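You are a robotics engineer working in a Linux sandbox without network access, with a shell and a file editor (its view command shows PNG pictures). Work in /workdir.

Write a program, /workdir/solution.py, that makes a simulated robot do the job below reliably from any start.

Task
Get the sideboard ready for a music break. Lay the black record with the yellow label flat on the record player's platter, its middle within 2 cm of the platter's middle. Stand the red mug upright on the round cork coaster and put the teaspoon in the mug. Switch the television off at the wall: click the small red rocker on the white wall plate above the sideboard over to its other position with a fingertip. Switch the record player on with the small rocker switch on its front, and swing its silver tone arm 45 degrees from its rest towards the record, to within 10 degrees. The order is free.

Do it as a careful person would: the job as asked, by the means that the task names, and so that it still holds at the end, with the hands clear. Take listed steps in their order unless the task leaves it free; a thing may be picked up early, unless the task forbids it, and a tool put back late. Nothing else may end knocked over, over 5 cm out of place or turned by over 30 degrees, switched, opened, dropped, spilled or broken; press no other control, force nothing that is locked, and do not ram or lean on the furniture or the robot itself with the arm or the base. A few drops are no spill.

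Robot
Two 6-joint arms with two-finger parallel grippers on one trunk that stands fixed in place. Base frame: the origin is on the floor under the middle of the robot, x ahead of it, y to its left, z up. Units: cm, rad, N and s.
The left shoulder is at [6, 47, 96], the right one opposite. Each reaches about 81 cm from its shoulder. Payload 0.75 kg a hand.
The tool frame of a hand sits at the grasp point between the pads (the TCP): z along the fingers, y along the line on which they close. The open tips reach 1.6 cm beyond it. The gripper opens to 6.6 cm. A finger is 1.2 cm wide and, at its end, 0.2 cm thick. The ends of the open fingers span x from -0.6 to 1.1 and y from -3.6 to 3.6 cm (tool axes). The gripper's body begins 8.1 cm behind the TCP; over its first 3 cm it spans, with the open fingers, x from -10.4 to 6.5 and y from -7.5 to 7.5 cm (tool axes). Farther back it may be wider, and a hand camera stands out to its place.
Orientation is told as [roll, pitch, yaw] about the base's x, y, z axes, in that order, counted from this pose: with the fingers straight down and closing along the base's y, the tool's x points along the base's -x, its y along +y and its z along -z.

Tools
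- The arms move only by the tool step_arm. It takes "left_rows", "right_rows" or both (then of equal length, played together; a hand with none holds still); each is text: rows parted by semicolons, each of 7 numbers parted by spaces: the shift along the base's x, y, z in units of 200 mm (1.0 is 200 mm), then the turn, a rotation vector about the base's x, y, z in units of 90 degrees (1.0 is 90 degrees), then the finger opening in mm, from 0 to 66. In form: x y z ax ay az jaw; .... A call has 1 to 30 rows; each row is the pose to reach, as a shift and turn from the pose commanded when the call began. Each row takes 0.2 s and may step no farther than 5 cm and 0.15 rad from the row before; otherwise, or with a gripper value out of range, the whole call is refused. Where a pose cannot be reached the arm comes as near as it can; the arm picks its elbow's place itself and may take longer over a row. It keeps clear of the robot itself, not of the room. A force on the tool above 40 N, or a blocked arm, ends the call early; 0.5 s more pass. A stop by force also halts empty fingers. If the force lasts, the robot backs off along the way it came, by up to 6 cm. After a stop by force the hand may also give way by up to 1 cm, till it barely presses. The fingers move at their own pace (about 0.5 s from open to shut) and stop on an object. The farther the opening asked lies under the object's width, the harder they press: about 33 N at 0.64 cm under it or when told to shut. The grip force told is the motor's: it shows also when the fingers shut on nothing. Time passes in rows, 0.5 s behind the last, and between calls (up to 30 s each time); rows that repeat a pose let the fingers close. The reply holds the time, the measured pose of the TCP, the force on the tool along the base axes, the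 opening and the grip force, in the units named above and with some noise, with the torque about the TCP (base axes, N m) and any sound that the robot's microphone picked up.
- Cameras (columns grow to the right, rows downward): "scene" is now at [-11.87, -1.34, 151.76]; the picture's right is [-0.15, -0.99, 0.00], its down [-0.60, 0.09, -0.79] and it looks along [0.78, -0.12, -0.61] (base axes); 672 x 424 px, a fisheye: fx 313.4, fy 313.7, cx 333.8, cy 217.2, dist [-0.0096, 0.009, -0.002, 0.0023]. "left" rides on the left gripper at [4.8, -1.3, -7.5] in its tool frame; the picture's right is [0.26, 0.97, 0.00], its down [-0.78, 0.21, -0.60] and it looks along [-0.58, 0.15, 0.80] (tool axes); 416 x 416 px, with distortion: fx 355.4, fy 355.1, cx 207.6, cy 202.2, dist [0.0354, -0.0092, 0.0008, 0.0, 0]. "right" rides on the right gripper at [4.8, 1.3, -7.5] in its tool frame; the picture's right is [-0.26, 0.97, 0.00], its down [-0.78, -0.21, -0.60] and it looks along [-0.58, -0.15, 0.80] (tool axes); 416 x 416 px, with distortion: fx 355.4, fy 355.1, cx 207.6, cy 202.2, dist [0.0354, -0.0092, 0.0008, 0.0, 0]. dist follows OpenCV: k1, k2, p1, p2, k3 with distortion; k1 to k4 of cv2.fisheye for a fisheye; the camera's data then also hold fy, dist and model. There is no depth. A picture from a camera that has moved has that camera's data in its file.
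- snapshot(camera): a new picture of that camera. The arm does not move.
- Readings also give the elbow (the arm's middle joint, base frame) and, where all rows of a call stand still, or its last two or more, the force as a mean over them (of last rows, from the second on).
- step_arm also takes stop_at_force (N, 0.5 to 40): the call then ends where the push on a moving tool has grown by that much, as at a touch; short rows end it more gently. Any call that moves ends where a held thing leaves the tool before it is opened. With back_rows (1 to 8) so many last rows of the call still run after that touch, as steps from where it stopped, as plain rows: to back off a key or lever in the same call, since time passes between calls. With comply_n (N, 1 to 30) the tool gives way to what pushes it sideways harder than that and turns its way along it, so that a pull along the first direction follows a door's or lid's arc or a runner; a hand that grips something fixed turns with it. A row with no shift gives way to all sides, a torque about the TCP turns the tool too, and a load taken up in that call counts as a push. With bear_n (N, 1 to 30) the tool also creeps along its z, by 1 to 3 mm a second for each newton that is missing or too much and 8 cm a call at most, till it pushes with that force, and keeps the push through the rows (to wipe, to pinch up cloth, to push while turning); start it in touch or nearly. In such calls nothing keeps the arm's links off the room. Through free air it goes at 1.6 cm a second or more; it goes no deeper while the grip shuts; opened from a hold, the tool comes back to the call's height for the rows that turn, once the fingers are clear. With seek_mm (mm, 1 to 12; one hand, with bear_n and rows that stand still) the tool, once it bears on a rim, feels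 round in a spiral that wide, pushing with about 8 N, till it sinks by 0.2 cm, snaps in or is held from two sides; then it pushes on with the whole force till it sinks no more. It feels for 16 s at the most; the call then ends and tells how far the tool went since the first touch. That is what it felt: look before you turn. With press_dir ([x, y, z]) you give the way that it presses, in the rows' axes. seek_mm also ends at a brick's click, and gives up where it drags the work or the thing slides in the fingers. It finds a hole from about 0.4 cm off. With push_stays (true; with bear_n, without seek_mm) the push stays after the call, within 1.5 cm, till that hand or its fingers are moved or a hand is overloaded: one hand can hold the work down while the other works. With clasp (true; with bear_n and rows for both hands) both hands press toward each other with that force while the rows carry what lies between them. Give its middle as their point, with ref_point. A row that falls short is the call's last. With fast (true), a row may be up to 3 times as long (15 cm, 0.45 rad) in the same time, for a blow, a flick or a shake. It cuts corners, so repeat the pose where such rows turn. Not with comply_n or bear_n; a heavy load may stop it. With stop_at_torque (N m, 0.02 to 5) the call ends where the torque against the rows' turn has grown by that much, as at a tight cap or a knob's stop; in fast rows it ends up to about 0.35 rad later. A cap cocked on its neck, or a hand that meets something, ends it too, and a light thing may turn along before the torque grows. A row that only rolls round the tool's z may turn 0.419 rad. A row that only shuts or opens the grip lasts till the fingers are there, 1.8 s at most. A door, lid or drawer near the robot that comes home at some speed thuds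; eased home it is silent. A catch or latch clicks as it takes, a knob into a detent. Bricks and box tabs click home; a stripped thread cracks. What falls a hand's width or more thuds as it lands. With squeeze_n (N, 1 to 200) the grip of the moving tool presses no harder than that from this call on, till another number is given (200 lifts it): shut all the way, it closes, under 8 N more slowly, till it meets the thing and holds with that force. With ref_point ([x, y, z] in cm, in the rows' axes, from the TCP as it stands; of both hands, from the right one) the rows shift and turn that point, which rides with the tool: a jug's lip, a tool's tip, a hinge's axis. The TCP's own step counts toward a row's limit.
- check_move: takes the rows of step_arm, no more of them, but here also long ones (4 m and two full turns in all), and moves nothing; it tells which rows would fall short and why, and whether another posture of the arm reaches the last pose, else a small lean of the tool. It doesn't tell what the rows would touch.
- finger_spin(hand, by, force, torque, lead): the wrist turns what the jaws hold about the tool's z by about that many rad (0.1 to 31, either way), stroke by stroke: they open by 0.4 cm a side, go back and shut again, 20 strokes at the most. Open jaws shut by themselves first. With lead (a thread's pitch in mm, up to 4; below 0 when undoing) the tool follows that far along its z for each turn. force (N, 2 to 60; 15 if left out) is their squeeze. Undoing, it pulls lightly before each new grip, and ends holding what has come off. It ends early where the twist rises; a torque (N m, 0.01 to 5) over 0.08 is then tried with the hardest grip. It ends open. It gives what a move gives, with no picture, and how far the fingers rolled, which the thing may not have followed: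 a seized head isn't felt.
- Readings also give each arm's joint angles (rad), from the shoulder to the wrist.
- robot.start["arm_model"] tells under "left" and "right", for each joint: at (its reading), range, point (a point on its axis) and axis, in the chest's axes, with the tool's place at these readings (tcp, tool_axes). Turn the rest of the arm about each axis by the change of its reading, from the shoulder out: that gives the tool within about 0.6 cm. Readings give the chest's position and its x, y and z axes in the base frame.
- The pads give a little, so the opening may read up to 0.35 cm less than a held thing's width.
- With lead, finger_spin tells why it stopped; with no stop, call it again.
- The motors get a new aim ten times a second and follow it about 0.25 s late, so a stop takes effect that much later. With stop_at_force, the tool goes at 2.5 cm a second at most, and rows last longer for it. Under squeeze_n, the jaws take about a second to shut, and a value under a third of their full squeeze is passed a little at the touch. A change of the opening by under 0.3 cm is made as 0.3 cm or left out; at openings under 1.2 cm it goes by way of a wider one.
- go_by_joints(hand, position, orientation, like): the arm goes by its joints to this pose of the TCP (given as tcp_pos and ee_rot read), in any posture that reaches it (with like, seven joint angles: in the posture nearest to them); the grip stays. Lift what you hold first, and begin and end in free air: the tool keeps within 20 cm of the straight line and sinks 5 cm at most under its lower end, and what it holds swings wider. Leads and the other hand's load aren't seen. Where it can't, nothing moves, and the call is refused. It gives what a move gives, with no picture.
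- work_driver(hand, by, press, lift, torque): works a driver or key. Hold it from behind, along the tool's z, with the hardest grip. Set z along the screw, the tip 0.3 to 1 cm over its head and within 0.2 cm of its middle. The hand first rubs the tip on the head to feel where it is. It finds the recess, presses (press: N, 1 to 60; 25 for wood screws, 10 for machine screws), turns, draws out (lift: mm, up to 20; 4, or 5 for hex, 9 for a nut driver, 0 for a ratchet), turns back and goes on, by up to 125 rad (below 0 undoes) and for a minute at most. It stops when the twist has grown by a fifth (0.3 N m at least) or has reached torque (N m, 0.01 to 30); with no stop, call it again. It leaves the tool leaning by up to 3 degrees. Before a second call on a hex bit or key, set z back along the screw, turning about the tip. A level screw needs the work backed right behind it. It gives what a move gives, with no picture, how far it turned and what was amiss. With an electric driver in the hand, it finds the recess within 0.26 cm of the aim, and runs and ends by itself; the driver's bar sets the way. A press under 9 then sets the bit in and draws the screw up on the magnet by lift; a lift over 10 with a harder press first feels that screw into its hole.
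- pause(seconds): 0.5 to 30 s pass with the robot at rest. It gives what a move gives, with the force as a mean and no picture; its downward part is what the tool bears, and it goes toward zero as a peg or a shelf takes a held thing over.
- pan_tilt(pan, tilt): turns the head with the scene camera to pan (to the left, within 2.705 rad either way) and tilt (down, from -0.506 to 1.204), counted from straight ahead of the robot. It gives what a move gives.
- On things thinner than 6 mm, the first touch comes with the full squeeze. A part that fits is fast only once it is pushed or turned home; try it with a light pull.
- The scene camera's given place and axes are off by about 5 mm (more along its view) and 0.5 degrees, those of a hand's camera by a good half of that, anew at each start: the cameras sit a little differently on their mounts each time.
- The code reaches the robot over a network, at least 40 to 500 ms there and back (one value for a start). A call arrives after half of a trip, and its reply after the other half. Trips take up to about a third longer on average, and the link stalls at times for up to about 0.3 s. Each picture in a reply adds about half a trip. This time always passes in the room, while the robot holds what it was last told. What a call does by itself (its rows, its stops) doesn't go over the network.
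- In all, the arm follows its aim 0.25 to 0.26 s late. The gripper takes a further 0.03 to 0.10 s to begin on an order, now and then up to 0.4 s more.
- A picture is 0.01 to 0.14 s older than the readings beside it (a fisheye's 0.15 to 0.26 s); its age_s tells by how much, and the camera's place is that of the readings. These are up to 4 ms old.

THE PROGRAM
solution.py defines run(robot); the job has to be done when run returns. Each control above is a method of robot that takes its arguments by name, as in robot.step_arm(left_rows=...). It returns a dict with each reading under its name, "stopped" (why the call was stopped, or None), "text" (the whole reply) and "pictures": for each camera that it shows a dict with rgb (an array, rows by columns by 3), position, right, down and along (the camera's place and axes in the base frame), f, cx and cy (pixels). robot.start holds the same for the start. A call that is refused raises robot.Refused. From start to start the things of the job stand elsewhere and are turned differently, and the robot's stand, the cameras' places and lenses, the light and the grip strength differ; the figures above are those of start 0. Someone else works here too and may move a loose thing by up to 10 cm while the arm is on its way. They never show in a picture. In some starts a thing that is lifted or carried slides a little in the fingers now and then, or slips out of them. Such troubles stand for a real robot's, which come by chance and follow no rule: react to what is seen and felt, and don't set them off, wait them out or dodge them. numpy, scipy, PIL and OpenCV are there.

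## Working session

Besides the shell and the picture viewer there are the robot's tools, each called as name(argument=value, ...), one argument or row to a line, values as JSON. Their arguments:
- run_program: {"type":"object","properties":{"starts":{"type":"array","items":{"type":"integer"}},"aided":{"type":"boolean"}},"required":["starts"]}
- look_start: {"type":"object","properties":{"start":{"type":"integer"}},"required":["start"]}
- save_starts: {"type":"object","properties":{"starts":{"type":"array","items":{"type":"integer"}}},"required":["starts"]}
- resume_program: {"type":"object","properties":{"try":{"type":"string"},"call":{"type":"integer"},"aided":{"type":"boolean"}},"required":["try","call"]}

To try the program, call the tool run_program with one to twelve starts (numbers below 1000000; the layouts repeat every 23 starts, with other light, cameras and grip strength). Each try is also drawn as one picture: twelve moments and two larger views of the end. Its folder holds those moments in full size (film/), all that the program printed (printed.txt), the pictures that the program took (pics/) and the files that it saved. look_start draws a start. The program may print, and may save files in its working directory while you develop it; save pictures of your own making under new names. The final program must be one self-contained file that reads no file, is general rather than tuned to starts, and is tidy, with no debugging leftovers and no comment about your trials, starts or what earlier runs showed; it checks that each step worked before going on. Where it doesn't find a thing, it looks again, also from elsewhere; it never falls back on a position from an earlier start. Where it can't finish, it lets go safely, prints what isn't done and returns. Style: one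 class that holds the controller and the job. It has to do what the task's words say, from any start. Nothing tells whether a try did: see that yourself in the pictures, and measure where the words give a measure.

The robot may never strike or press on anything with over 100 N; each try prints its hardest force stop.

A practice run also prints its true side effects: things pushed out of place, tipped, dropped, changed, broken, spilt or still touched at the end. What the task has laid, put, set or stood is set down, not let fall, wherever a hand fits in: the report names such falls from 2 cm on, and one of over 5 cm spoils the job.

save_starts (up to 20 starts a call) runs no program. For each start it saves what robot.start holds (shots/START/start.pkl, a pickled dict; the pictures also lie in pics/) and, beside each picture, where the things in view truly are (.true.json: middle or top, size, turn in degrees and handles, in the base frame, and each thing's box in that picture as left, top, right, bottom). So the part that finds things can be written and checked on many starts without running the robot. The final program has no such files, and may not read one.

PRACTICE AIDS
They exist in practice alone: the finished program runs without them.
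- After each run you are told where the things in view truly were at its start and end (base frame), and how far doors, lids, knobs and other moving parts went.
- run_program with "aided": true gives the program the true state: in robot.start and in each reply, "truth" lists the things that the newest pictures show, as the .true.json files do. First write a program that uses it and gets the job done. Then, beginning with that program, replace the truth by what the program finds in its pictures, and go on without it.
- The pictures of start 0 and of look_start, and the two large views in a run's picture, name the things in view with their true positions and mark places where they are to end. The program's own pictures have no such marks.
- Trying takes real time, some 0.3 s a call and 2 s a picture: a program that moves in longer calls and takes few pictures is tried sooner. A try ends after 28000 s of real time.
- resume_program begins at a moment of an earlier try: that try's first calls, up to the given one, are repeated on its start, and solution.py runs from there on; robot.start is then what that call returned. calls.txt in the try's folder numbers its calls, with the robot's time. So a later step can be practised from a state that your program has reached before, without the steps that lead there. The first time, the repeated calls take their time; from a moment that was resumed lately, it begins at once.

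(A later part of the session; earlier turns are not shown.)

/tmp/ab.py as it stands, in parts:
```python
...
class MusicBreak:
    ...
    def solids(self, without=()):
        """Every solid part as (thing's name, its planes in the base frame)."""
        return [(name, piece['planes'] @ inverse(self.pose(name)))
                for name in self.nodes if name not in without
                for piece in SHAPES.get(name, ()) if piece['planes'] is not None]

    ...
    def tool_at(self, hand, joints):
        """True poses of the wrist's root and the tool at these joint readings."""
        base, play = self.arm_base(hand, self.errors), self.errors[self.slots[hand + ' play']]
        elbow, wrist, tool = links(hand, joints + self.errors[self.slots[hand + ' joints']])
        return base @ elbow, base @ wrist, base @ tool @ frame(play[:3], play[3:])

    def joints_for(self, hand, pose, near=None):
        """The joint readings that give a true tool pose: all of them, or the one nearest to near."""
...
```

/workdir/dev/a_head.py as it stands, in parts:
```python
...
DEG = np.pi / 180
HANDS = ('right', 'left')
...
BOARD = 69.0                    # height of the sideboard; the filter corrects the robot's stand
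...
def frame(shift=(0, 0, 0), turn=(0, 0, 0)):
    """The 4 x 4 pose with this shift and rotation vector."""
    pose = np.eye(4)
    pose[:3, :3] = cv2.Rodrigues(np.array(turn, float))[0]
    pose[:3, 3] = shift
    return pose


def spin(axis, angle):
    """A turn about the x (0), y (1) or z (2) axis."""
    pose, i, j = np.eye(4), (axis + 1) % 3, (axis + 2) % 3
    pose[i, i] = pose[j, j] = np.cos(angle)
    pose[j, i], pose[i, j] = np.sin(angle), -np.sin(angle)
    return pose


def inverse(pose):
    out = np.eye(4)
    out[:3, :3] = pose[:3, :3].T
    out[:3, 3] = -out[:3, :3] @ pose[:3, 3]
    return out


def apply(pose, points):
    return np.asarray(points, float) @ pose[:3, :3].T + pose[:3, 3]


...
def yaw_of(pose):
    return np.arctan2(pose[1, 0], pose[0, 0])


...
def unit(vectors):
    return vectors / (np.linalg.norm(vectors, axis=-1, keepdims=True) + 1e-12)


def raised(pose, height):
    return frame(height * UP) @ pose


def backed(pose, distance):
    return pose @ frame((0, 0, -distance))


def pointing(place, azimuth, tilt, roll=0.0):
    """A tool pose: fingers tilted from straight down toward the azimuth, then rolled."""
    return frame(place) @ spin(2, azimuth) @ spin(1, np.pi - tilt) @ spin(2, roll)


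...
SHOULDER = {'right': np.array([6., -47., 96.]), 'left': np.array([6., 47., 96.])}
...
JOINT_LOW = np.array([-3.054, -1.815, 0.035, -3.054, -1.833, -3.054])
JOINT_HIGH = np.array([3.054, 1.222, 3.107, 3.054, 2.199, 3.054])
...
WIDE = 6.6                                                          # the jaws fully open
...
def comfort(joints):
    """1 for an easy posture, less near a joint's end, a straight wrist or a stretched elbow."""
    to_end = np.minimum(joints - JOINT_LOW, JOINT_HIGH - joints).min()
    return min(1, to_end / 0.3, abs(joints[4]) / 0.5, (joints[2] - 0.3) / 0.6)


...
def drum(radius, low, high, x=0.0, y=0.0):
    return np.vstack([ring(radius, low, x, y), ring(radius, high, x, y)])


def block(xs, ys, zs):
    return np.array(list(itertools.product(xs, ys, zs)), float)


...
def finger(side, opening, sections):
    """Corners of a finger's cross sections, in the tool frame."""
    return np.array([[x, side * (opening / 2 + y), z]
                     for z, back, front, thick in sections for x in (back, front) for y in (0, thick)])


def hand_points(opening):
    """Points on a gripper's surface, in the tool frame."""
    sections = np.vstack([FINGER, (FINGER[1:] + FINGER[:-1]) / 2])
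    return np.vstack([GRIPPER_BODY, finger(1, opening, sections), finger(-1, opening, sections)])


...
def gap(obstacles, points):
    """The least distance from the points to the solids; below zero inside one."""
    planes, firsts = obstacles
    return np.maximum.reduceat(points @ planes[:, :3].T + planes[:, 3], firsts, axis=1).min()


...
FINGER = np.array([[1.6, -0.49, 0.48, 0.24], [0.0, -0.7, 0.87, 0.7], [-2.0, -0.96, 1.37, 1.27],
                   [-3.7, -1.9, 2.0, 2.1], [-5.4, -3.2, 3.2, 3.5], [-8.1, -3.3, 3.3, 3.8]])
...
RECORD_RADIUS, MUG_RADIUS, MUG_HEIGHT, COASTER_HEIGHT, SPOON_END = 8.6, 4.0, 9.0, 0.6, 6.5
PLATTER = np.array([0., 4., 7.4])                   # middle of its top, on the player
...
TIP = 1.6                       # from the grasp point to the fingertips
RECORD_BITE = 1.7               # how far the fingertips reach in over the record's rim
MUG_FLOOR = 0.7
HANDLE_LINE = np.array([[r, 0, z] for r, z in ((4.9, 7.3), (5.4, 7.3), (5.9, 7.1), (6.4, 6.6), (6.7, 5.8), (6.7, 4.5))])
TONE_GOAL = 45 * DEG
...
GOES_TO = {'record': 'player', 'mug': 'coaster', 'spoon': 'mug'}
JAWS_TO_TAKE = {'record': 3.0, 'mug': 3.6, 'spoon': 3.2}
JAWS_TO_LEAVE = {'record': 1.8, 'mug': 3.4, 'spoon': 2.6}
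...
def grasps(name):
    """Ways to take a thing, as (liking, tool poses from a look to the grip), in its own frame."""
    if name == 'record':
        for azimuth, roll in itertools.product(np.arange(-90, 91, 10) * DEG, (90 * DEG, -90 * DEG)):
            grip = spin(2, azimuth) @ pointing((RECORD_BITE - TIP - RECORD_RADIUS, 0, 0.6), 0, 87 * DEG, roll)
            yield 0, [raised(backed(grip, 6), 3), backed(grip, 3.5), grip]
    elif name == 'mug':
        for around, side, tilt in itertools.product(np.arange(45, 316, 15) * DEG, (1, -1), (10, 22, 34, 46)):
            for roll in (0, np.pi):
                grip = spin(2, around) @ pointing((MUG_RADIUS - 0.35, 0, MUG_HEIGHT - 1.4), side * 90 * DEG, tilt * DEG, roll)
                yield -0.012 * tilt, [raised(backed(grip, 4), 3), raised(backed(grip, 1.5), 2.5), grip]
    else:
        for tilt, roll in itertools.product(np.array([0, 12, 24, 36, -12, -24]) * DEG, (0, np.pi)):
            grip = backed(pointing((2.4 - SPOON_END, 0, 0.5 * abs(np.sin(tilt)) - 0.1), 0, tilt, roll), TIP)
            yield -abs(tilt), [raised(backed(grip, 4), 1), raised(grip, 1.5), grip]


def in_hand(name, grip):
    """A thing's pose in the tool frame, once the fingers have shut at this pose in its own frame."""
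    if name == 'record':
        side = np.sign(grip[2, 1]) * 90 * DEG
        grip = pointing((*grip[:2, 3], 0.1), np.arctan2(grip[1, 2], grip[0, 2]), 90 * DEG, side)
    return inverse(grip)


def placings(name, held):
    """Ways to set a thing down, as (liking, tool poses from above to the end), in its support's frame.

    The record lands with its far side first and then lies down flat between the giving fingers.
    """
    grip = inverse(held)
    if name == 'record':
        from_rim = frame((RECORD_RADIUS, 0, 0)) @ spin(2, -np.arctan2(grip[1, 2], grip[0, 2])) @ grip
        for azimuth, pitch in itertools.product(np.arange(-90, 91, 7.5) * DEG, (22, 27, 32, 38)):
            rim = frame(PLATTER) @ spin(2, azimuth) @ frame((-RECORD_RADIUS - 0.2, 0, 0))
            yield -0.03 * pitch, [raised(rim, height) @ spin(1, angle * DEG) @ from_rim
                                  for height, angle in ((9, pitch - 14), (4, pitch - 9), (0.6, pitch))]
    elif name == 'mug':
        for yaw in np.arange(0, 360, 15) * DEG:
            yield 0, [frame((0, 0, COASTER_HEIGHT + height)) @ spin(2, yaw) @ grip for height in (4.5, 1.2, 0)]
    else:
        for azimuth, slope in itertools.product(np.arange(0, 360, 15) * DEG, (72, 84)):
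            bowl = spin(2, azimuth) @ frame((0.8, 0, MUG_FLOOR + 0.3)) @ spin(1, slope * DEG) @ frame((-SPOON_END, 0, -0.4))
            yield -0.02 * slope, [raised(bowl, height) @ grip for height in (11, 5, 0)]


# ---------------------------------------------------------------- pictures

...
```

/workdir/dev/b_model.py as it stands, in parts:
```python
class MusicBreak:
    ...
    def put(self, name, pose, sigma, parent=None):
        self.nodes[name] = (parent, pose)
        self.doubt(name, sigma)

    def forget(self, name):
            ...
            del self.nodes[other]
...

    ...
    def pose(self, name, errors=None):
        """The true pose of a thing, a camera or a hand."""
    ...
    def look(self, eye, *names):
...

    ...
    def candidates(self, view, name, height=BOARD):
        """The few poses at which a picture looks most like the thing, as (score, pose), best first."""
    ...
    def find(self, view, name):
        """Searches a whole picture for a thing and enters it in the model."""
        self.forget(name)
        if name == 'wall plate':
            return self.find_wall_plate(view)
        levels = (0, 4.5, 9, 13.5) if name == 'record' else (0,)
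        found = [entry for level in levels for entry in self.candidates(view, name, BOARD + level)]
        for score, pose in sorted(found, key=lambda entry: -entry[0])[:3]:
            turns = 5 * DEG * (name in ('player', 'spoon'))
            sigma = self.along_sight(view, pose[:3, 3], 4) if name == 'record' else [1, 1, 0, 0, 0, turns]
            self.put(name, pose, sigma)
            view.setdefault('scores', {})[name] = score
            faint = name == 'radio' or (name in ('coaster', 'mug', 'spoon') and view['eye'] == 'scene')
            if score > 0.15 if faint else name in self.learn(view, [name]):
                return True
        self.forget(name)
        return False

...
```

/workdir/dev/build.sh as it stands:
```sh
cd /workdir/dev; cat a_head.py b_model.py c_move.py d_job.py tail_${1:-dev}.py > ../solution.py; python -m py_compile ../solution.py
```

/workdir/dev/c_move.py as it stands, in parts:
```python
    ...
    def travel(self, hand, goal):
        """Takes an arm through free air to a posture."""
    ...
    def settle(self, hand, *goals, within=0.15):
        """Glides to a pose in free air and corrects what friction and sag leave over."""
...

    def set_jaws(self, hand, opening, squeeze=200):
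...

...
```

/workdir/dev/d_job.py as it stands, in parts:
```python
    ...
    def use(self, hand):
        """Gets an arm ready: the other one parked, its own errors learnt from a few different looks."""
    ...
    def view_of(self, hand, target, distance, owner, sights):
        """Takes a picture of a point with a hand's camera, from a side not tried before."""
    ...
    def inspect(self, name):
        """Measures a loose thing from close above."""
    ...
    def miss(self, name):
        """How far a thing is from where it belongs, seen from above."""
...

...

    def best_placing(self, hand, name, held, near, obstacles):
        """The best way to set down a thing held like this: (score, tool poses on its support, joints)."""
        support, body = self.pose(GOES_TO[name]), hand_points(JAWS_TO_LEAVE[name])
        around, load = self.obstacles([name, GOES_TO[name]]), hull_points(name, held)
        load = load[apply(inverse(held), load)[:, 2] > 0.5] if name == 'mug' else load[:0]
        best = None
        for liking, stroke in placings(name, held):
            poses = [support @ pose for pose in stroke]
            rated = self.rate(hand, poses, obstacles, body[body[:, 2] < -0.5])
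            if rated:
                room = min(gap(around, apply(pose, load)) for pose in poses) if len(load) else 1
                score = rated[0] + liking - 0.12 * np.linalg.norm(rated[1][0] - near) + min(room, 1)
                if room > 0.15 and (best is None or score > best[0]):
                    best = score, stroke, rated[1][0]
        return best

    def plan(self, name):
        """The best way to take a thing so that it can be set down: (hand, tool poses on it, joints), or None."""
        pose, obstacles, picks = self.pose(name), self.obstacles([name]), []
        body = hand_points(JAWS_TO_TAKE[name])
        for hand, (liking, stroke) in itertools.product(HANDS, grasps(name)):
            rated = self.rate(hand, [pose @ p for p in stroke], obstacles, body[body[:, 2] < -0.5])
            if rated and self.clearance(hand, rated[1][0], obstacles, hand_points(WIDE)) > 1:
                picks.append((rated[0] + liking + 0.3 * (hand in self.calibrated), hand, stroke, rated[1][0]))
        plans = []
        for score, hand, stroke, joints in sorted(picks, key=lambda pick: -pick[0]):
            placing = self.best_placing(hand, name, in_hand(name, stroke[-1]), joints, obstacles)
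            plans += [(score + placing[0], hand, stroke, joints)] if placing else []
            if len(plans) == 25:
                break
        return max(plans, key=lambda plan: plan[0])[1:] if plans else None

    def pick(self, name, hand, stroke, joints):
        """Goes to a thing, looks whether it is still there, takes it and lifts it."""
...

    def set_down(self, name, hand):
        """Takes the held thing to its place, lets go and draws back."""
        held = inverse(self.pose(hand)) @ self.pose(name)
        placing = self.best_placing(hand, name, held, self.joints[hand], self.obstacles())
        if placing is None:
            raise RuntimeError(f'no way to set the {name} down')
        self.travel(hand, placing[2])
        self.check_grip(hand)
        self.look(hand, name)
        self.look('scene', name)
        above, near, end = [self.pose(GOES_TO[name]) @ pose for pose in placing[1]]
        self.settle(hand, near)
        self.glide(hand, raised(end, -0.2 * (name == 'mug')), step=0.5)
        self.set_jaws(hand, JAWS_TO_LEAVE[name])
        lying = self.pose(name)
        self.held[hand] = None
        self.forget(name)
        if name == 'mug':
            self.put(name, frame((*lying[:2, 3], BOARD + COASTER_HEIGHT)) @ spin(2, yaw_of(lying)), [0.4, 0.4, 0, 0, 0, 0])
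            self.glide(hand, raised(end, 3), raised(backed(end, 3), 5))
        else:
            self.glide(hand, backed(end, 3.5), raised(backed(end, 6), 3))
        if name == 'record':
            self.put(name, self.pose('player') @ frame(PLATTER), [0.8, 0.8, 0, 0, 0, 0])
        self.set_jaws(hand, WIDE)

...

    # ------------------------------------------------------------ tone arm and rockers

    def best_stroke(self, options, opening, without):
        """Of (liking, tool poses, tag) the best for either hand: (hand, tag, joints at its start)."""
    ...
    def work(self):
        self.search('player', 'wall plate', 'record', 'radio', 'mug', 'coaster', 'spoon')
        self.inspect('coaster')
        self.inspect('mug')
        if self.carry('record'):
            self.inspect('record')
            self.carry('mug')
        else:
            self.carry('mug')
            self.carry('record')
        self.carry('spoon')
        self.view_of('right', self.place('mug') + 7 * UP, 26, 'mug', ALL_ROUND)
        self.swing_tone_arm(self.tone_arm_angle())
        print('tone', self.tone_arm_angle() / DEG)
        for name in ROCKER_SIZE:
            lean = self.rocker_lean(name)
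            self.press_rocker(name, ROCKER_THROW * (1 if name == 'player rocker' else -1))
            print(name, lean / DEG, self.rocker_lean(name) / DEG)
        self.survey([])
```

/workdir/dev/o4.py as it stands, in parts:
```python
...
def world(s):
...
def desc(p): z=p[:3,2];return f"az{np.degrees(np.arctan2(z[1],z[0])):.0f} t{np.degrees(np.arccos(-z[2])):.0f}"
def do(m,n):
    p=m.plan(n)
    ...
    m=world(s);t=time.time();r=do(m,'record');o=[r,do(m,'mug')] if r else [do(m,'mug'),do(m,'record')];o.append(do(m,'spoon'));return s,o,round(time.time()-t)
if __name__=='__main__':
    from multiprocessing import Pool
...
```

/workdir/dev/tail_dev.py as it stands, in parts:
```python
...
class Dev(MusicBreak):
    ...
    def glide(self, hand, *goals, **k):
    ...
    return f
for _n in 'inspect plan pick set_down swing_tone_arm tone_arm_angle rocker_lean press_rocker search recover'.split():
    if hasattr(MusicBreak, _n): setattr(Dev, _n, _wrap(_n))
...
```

```bash
cd /workdir/dev; python - <<'E'
import re
s=open('a_head.py').read()
a=s.index("def placings(");b=s.index("# ---------------------------------------------------------------- pictures")
s=s[:a]+'''def placings(name, held, support):
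    """Ways to set a thing down, as (liking, tool poses from above to the end), in its support's frame.

    The record lands far side first, a little short of the platter's middle where the fingers
    have room, and then lies down flat between the giving fingers.
    """
    grip = inverse(held)
    if support == 'player':
        from_rim = frame((RECORD_RADIUS, 0, 0)) @ spin(2, -np.arctan2(grip[1, 2], grip[0, 2])) @ grip
        for azimuth, pitch in itertools.product(np.arange(-60, 61, 5) * DEG, (26, 32, 38)):
            middle = PLATTER - RECORD_SHORT * spin(2, 0.7 * azimuth)[:3, 0]
            rim = frame(middle) @ spin(2, azimuth) @ frame((-RECORD_RADIUS, 0, 0))
            yield -0.03 * pitch, [raised(rim, height) @ spin(1, angle * DEG) @ from_rim
                                  for height, angle in ((8.5, 12), (5.5, 17), (0.9, pitch))]
    elif support == 'mug':
        for azimuth, slope in itertools.product(np.arange(0, 360, 15) * DEG, np.array([72, 84, 96, 108]) * DEG):
            bowl = spin(2, azimuth) @ frame((2.5 * np.cos(slope), 0, MUG_FLOOR + 0.3)) @ spin(1, slope)
            yield abs(np.cos(slope)), [raised(bowl, height) @ frame((-SPOON_END, 0, -0.4)) @ grip for height in (11, 5, 0)]
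    else:
        for yaw in np.arange(0, 360, 15) * DEG:
            yield 0, [frame((0, 0, TOP_OF[support] + height)) @ spin(2, yaw) @ grip for height in (4.5, 1.2, -0.2)]


'''+s[b:]
s=s.replace("RECORD_BITE = 1.7 ","RECORD_BITE = 2.2 ").replace("MUG_FLOOR = 0.7\n","RECORD_SHORT = 4.0\nMUG_FLOOR = 0.7\nTOP_OF = {'coaster': COASTER_HEIGHT, 'free spot': 0.0}\n")
s=s.replace("np.array([0, 12, 24, 36, -12, -24])","np.array([0, 12, 24, 36, -12, -24, -36])")
open('a_head.py','w').write(s)
s=open('d_job.py').read()
s=s.replace('def best_placing(self, hand, name, held, near, obstacles):','def best_placing(self, hand, name, support, held, near, obstacles):')
s=s.replace("support, body = self.pose(GOES_TO[name]), hand_points","base, body = self.pose(support), hand_points").replace("self.obstacles([name, GOES_TO[name]])","self.obstacles([name, support])")
s=s.replace("placings(name, held):\n            poses = [support @ pose","placings(name, held, support):\n            poses = [base @ pose")
s=s.replace("def plan(self, name):","def plan(self, name, support):").replace("self.best_placing(hand, name, in_hand(","self.best_placing(hand, name, support, in_hand(")
s=s.replace("def set_down(self, name, hand):","def set_down(self, name, support, hand):").replace("self.best_placing(hand, name, held, self.joints","self.best_placing(hand, name, support, held, self.joints")
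a=s.index("        above, near, end = [self.pose(GOES_TO");b=s.index("    # ------------------------------------------------------------ tone arm")
s=s[:a]+'''        _, near, end = [self.pose(support) @ pose for pose in placing[1]]
        self.settle(hand, near, within=0.25)
        self.glide(hand, end, step=0.5)
        self.set_jaws(hand, JAWS_TO_LEAVE[name])
        lying, level = self.pose(name), self.place(support)[2] + TOP_OF.get(support, PLATTER[2])
        self.held[hand] = None
        self.forget(name)
        if support != 'mug':
            self.put(name, frame((*lying[:2, 3], level)) @ spin(2, yaw_of(lying)), [0.6, 0.6, 0, 0, 0, 0])
        if support in TOP_OF:
            self.glide(hand, raised(end, 3), raised(backed(end, 3), 5))
        else:
            self.glide(hand, backed(end, 4), raised(backed(end, 6), 4))
        self.set_jaws(hand, WIDE)

    def carry(self, name, support):
        """Moves a thing that has just been measured; False where neither arm can."""
        plan = self.plan(name, support)
        if plan is not None:
            self.pick(name, *plan)
            self.set_down(name, support, plan[0])
        return plan is not None

    def free_spots(self, name):
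        """Bare places on the sideboard, first those that both arms reach well."""
        obstacles = self.obstacles([name, 'room'])
        places = apply(self.pose('player'), block(np.arange(-9, 16, 2), np.arange(-70, -20, 2), [0]))
        places = [place for place in places
                  if gap(obstacles, place + np.vstack([drum(6, 0.1, 9), drum(3, 0.1, 9)])) > 1.5]
        return sorted(places, key=lambda place: max(np.linalg.norm(place - SHOULDER[hand]) for hand in HANDS))

    def set_aside(self, name):
        """Moves a thing to a free spot, from where the other arm can take it on."""
        for place in self.free_spots(name)[:12:3]:
            self.put('free spot', frame(place), np.zeros(6))
            if self.carry(name, 'free spot'):
                return True
        return False

    def push_record(self):
        """Slides the record to the platter's middle, with two fingertips against its rim."""
        def stroke(tilt, roll):
            start, goal = self.place('record'), apply(self.pose('player'), PLATTER)
            azimuth = np.arctan2(goal[1] - start[1], goal[0] - start[0])
            tool = pointing((0, 0, 0), 0, tilt * DEG, roll * DEG)
            pad = apply(tool, np.linspace(*finger(1, 0, FINGER[:2]).reshape(2, 4, 3), 20).reshape(-1, 3))
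            level = pad[:, 2].min() + 0.85
            leading = pad[np.argmax(pad[:, 0] - 4 * abs(pad[:, 2] - level)), 0]
            touching = spin(2, azimuth) @ frame((-np.sqrt(RECORD_RADIUS ** 2 - 4) - leading, 0, 0.1 - level)) @ tool
            behind = frame(start - 1.3 * spin(2, azimuth)[:3, 0]) @ touching
            return [raised(backed(behind, 2), 4), raised(behind, 2), behind, frame(goal) @ touching]

        ways = itertools.product(range(-45, 66, 10), (0, 180))
        hand, way, joints = self.best_stroke([(0, stroke(*way), way) for way in ways], 4.0, ['record'])
        self.use(hand)
        self.travel(hand, joints)
        self.look(hand)
        _, above, behind, end = stroke(*way)
        self.set_jaws(hand, 4.0)
        self.settle(hand, above, behind, within=0.25)
        self.glide(hand, end, step=0.5)
        back = frame(1.2 * unit(behind[:3, 3] - end[:3, 3])) @ end
        self.glide(hand, back, raised(back, 5))
        self.put('record', self.pose('player') @ frame(PLATTER), [0.6, 0.6, 0, 0, 0, 0])

'''+s[b:]
a=s.index("        self.inspect('coaster')\n");b=s.index("        self.view_of('right', self.place('mug')")
s=s[:a]+'''        self.inspect('coaster')
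        self.inspect('mug')
        self.inspect('record')
        if not self.carry('record', 'player'):
            self.inspect('mug')
            self.carry('mug', 'coaster') or self.set_aside('mug')
            self.inspect('record')
            self.carry('record', 'player')
        self.inspect('record')
        print('miss', self.miss('record'))
        self.push_record()
        self.inspect('record')
        print('miss', self.miss('record'))
        if self.miss('mug') > 2:
            self.inspect('mug')
            if not self.carry('mug', 'coaster'):
                self.set_aside('mug')
                self.inspect('mug')
                self.carry('mug', 'coaster')
        self.inspect('mug')
        self.inspect('spoon')
        self.carry('spoon', 'mug')
'''+s[b:]
open('d_job.py','w').write(s)
s=open('b_model.py').read()
s=s.replace("""        levels = (0, 4.5, 9, 13.5) if name == 'record' else (0,)
        found = [entry for level in levels for entry in self.candidates(view, name, BOARD + level)]""","""        levels = (0, 3, 6, 7.5, 9, 12) if name == 'record' else (0,)
        found = [entry for level in levels for entry in self.candidates(view, name, BOARD + level)]""")
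s=s.replace("""            self.put(name, pose, sigma)
""","""            self.put(name, pose, sigma)
            if name == 'mug' and 'coaster' in self.nodes and self.miss('mug') < 3:
                self.put(name, raised(pose, COASTER_HEIGHT), sigma)
""")
open('b_model.py','w').write(s)
s=open('o4.py').read()
a=s.index('def do(');b=s.index("if __name__")
s=s[:a]+'''def do(m,n,sup=None):
    sup=sup or GOES_TO[n];p=m.plan(n,sup)
    if p is None: return None
    h,stk,q=p;held=in_hand(n,stk[-1]);g=m.pose(n)@stk[-1];b=m.best_placing(h,n,sup,held,q,m.obstacles([n]));e=m.pose(sup)@b[1][-1]
    m.put(n,m.pose('player')@frame(PLATTER) if n=='record' else e@held,np.zeros(6));return f"{n[:3]} {h[0]} {desc(g)}>{desc(e)} {b[0]:.1f}"
def aside(m,n):
    for p in m.free_spots(n)[:12:3]:
        m.put('free spot',frame(p),np.zeros(6));r=do(m,n,'free spot')
        if r: return f'aside {p[:2]} {r}, {do(m,n)}'
def one(s):
    m=world(s);t=time.time();r=do(m,'record');o=[r,do(m,'mug') or aside(m,'mug')] if r else [do(m,'mug'),do(m,'record')];o.append(do(m,'spoon') or aside(m,'spoon'));return s,*o
'''+s[b:]
open('o4.py','w').write(s)
E
sed -i "s/'inspect plan pick/'inspect push_record set_aside plan pick/" tail_dev.py
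export OMP_NUM_THREADS=1 OPENBLAS_NUM_THREADS=1; python o4.py; sh build.sh
```

```text
[ 30.03 -57.16 111.14]
0 rec r az-10 t87>az40 t58 0.8 mug r az-130 t34>az-0 t34 2.4 spo r az-12 t0>az45 t72 1.8
1 mug r az22 t10>az60 t10 2.7 rec r az10 t87>az35 t64 0.9 spo r az15 t12>az60 t60 3.0
2 None None None
3 rec r az0 t87>az40 t58 0.8 mug r az128 t10>az135 t10 3.0 spo r az38 t0>az-0 t72 2.2
4 rec r az-10 t87>az40 t58 0.8 mug r az-112 t10>az-90 t10 3.0 spo r az-23 t12>az75 t60 3.0
5 rec r az-10 t87>az40 t58 0.8 mug r az-1 t10>az45 t10 3.1 spo r az-8 t0>az75 t72 2.2
6 rec r az-20 t87>az40 t58 0.7 mug r az17 t10>az75 t10 2.8 spo r az93 t12>az-0 t60 3.0
7 rec r az0 t87>az40 t58 0.6 mug r az76 t34>az45 t34 2.7 spo r az129 t0>az15 t72 2.0
8 rec r az-10 t87>az40 t58 0.8 mug r az-104 t10>az-75 t10 3.0 spo r az-1 t0>az75 t72 2.2
9 rec r az-30 t87>az35 t52 0.7 mug r az-4 t10>az60 t10 2.7 spo r az154 t0>az30 t72 2.2
10 rec r az-10 t87>az40 t58 0.8 mug r az-100 t34>az0 t34 2.6 spo r az-91 t12>az60 t60 2.7
11 rec r az-10 t87>az40 t58 0.8 mug r az-109 t46>az0 t46 2.5 spo r az-56 t24>az45 t48 3.0
12 rec r az-10 t87>az40 t58 0.8 mug r az-15 t10>az30 t10 3.1 spo r az172 t0>az15 t72 2.3
13 rec r az-30 t87>az40 t58 0.8 mug r az-127 t34>az-0 t34 2.6 spo r az-152 t0>az15 t72 2.1
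14 rec r az-10 t87>az40 t58 0.8 mug r az114 t22>az60 t22 2.8 spo r az-84 t0>az45 t72 2.1
15 rec r az0 t87>az40 t58 0.6 mug r az-16 t46>az60 t46 2.8 spo r az-61 t12>az60 t60 2.8
16 rec r az-10 t87>az40 t58 0.8 mug r az-143 t10>az-45 t10 2.9 spo r az103 t12>az-15 t60 3.0
17 mug r az-57 t34>az30 t34 1.6 None spo r az-38 t12>az-0 t60 2.3
18 rec r az-10 t87>az40 t58 0.8 mug r az-59 t34>az30 t34 2.6 spo r az51 t12>az-0 t60 2.8
19 rec r az-10 t87>az40 t58 0.8 mug r az-46 t22>az45 t22 2.8 spo r az104 t12>az-0 t60 3.0
20 rec r az-20 t87>az40 t58 0.6 mug r az-31 t10>az-15 t10 2.9 spo r az-128 t0>az15 t72 2.3
21 None None spo r az-47 t12>az-107 t60 3.0
22 mug r az-82 t22>az-15 t22 2.9 None aside [ 43.4 -17. ] spo r az-19 t36>az-15 t36 2.4, None
```

```bash
cd /workdir/dev; cat > o5.py <<'E'
from o4 import *
def worst(m,h,q,body,without):
    el,wr,T=m.tool_at(h,q);P=apply(T,body);o=[]
    for n,pl in m.solids(without):
        d=(P@pl[:,:3].T+pl[:,3]).max(1);o.append((round(float(d.min()),1),n,body[d.argmin()].round(0).tolist()))
    return min(o)
def show(m,h,n,strokes,base,op):
    body=hand_points(op);body=body[body[:,2]<-.5];R=[]
    for l,stk in strokes:
        Q=[m.joints_for(h,base@p) for p in stk]
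        if all(Q):
            Q=[max(q,key=comfort) for q in Q];w=[worst(m,h,q,body,[n]) for q in Q];c=[round(float(comfort(q)),2) for q in Q]
            R.append((min(min(c)-.4,min(w)[0]-.5),desc(base@stk[-1]),c,[x[0] for x in w],min(w)[1:]))
    for r in sorted(R)[::-1][:3]: print('  ',r[1:])
m=world(17);g=[s for l,s in grasps('record')][18];print('17 place');show(m,'right','record',placings('record',in_hand('record',g[-1]),'player'),m.pose('player'),1.8)
m=world(2);print('2 pick');show(m,'left','record',grasps('record'),m.pose('record'),3);print('2 place');show(m,'left','record',placings('record',in_hand('record',g[-1]),'player'),m.pose('player'),1.8)
print('mug');show(m,'right','mug',grasps('mug'),m.pose('mug'),3);print(m.free_spots('mug')[:12:3])
E
python o5.py
```

```text
17 place
   ('az45 t58', [0.77, 0.62, 0.4], [3.4, 2.2, 1.1], ('player', [-1.0, -2.0, -1.0]))
   ('az45 t52', [0.77, 0.62, 0.39], [3.4, 2.2, 1.3], ('player', [-1.0, -2.0, -1.0]))
   ('az50 t52', [0.84, 0.69, 0.37], [2.6, 1.6, 1.2], ('player', [-3.0, -8.0, -8.0]))
2 pick
   ('az-50 t87', [0.79, 0.33, 0.03], [4.0, 1.7, 1.9], ('player', [-0.0, -4.0, -23.0]))
   ('az-50 t87', [0.79, 0.33, 0.03], [2.0, 1.7, 1.9], ('player', [0.0, 4.0, -23.0]))
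   ('az-40 t87', [0.77, 0.31, 0.0], [5.2, 2.1, 1.9], ('spoon', [-3.0, -8.0, -8.0]))
2 place
   ('az50 t52', [1.0, 1.0, 1.0], [2.6, 1.6, 1.2], ('player', [-3.0, -8.0, -8.0]))
   ('az45 t58', [1.0, 1.0, 1.0], [3.4, 2.2, 1.1], ('player', [-1.0, -2.0, -1.0]))
   ('az45 t52', [1.0, 1.0, 1.0], [3.4, 2.2, 1.3], ('player', [-1.0, -2.0, -1.0]))
mug
   ('az49 t46', [1.0, 1.0, 1.0], [4.4, 5.6, 5.7], ('room', [3.0, 8.0, -11.0]))
   ('az49 t46', [1.0, 1.0, 1.0], [4.0, 2.7, 1.2], ('radio', [3.0, 8.0, -8.0]))
   ('az49 t46', [1.0, 1.0, 1.0], [4.0, 2.7, 1.2], ('radio', [-3.0, -8.0, -8.0]))
[array([49.4,  4. , 69. ])]
```

```bash
cd /workdir/dev; python - <<'E'
s=open('a_head.py').read()
s=s.replace("""    to_end = np.minimum(joints - JOINT_LOW, JOINT_HIGH - joints).min()
    return min(1, to_end / 0.3, abs""","""    to_end = np.minimum(joints - JOINT_LOW, JOINT_HIGH - joints) / (0.3, 0.1, 0.3, 0.3, 0.25, 0.3)
    return min(1, *to_end, abs""")
s=s.replace("""        for azimuth, roll in itertools.product(np.arange(-90, 91, 10) * DEG, (90 * DEG, -90 * DEG)):
            grip = spin(2, azimuth) @ pointing((RECORD_BITE - TIP - RECORD_RADIUS, 0, 0.6), 0, 87 * DEG, roll)
            yield 0, [raised(backed(grip, 6), 3), backed(grip, 3.5), grip]""","""        for azimuth, pitch, roll in itertools.product(np.arange(-90, 91, 10) * DEG, (3, 7, 12), (90, -90)):
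            grip = pointing((RECORD_BITE - TIP - RECORD_RADIUS, 0, 0.3 + 0.08 * pitch), 0, (90 - pitch) * DEG, roll * DEG)
            yield -0.08 * pitch, [spin(2, azimuth) @ frame(shift) @ grip for shift in ((-6, 0, 3), (-3.7, 0, 0), (0, 0, 0))]""")
s=s.replace("JAWS_TO_TAKE = {'record': 3.0,","JAWS_TO_TAKE = {'record': 4.0,")
open('a_head.py','w').write(s)
s=open('d_job.py').read()
s=s.replace("np.vstack([drum(6, 0.1, 9), drum(3, 0.1, 9)])) > 1.5]","np.vstack([drum(4.5, 0.1, 9), drum(2, 0.1, 9)])) > 1.5]")
open('d_job.py','w').write(s)
E
export OMP_NUM_THREADS=1 OPENBLAS_NUM_THREADS=1; python o4.py | awk 'NR<6 || NR>18'; sh build.sh
```

```text
[ 30.03 -57.16 111.14]
0 rec r az-30 t83>az35 t64 1.2 mug r az-130 t34>az-0 t34 2.8 spo r az-12 t0>az0 t72 2.1
1 rec r az-50 t78>az20 t64 1.3 mug r az22 t10>az60 t10 2.9 spo r az15 t12>az60 t60 3.0
2 rec l az-40 t78>az30 t64 1.2 aside [51.4  0. ] mug r az-41 t22>az15 t22 2.6, mug l az-75 t34>az-45 t34 3.1 aside [43.4  0. ] spo r az113 t0>az75 t0 2.8, None
3 rec r az-30 t83>az35 t64 1.2 mug r az128 t10>az150 t10 3.0 spo r az38 t0>az-15 t72 2.2
17 rec r az-30 t83>az40 t58 0.8 mug r az-57 t34>az30 t34 2.9 spo r az-38 t12>az-0 t60 2.8
18 rec r az-30 t83>az35 t64 1.2 mug r az-59 t34>az15 t34 3.0 spo r az51 t0>az-15 t72 2.2
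19 rec r az-30 t83>az35 t64 1.2 mug r az-46 t22>az30 t22 3.0 spo r az104 t12>az-15 t60 3.0
20 rec r az-30 t87>az35 t64 1.1 mug r az-31 t10>az-15 t10 3.0 spo r az-128 t0>az15 t72 2.3
21 rec r az-20 t83>az40 t58 0.9 mug r az88 t10>az75 t10 2.8 spo r az-47 t24>az60 t48 3.2
22 rec r az-20 t83>az40 t58 0.9 mug r az-37 t10>az15 t10 3.0 spo r az161 t0>az60 t72 2.3
```

run_program(
  starts=[3],
  aided=true,
)

```text
start 3: the program ran to its end; ended at 209 s after 135 calls; force stops 0; side effects: none; picture: runs/008_start3/film.png
truly, at the start (base frame, cm): sea songs record middle [60.0, -31.0, 78.1], turned 90.0 degrees; record player platter top [52.4, 16.0, 76.4], turned 90.0 degrees; red mug middle [39.5, -50.4, 73.5], turned -7.0 degrees; cork coaster middle [51.9, -11.9, 69.3], turned 4.0 degrees; teaspoon middle [44.8, -25.1, 69.3], turned -52.0 degrees; television fused spur switch middle [75.4, -29.3, 96.8], turned to 12.0 degrees (shut -12.0, open 12.0); record player switch middle [38.9, 0.0, 72.4], turned to -12.0 degrees (shut -12.0, open 12.0); tone arm middle [50.9, 0.0, 77.7], turned to 0.0 degrees (shut 0.0, open 55.0); platter middle [52.4, 16.0, 75.8], turned to 0.0 degrees (shut 0.0, open 360.0); record player middle [52.4, 12.0, 72.9], turned -90.0 degrees
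truly, at the end (base frame, cm): sea songs record middle [51.8, 15.7, 76.5], turned 154.0 degrees; record player platter top [52.4, 16.0, 76.4], turned 90.0 degrees; red mug middle [53.7, -11.7, 74.1], turned 37.0 degrees; cork coaster middle [51.9, -11.9, 69.3], turned 4.0 degrees; teaspoon middle [54.0, -13.3, 76.0], turned 70.0 degrees; television fused spur switch middle [75.4, -29.3, 96.8], turned to -12.0 degrees (shut -12.0, open 12.0); record player switch middle [38.9, 0.0, 72.4], turned to -12.0 degrees (shut -12.0, open 12.0); tone arm middle [54.2, 7.4, 77.7], turned to 47.8 degrees (shut 0.0, open 55.0); record player plug middle [77.1, -2.0, 85.0], turned -90.0 degrees; jar candle middle [60.0, -31.0, 73.5], turned 90.0 degrees; record player cord middle [73.5, 3.6, 71.8]; radio middle [54.4, -56.0, 85.5], turned -90.0 degrees; television button middle [70.9, -64.0, 110.5], slid to -0.0 (shut 0.0, open 0.2)
truly, parts that move: television fused spur switch turns from -12 (shut) to 12 (open) degrees: 12 at the start, -12 to 12 on the way, -12 at the end; record player switch turns from -12 (shut) to 12 (open) degrees: -12 at the start, -12 to -12 on the way, -12 at the end; tone arm turns from 0 (shut) to 55 (open) degrees: 0 at the start, 0 to 47.9 on the way, 47.8 at the end; platter turns from 0 (shut) to 360 (open) degrees: 0 at the start, -1.8 to 0.7 on the way, -0.1 at the end; volume dial turns from 0 (shut) to 240 (open) degrees: 0 at the start, 0 to 0 on the way, 0 at the end; tuning dial turns from 0 (shut) to 270 (open) degrees: 0 at the start, 0 to 0 on the way, 0 at the end; left games cupboard door turns from 0 (shut) to 95 (open) degrees: 0 at the start, 0 to 0 on the way, 0 at the end; record drawer slides from 0 (shut) to 300 (open) mm: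 0 at the start, 0 to 0 on the way, 0 at the end
miss 4.435118022767182
miss 0.7199103750711333
tone 48.0
wall rocker 0.0 -3.963987037075757
Traceback (most recent call last):
  File "solution.py", line 1355, in run
    job.work()
    ~~~~~~~~^^
  File "solution.py", line 1301, in work
    lean = self.rocker_lean(name)
  File "solution.py", line 1344, in f
    r = getattr(MusicBreak, n)(self, *a, **k)
  File "solution.py", line 1239, in rocker_lean
    view = self.view_of(self.nearest_hand(middle), middle, 17, name, ASIDE)
  File "solution.py", line 1030, in view_of
    raise RuntimeError(f'the {hand} camera cannot get a view of the {owner}')
RuntimeError: the right camera cannot get a view of the player rocker
```

```bash
cd /workdir/dev; wc -l *.py; ls ../runs ../runs/008_start3
```

```text
   430 a_head.py
   318 b_model.py
    21 c1.py
    22 c2.py
   197 c_move.py
   361 d_job.py
    93 edge.py
    69 kin.py
     9 mont.py
     7 o1.py
     9 o2.py
    21 o3.py
    26 o4.py
    17 o5.py
    36 off.py
    15 sheet.py
    18 t1.py
    36 t10.py
    15 t11.py
    24 t2.py
    31 t3.py
    19 t4.py
    15 t5.py
    37 t6.py
    14 t7.py
    45 t8.py
    28 t9.py
     8 tab.py
    52 tail_dev.py
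    42 x1.py
    45 x2.py
    16 x3.py
  2096 total
../runs:
003_start0
004_start0
005_start0
005_start23
005_start46
006_start3
006_start4
006_start5
006_start8
007_start3
008_start3

../runs/008_start3:
calls.txt
film
film.png
log.pkl
pics
printed.txt
solution.py
trace.txt
```

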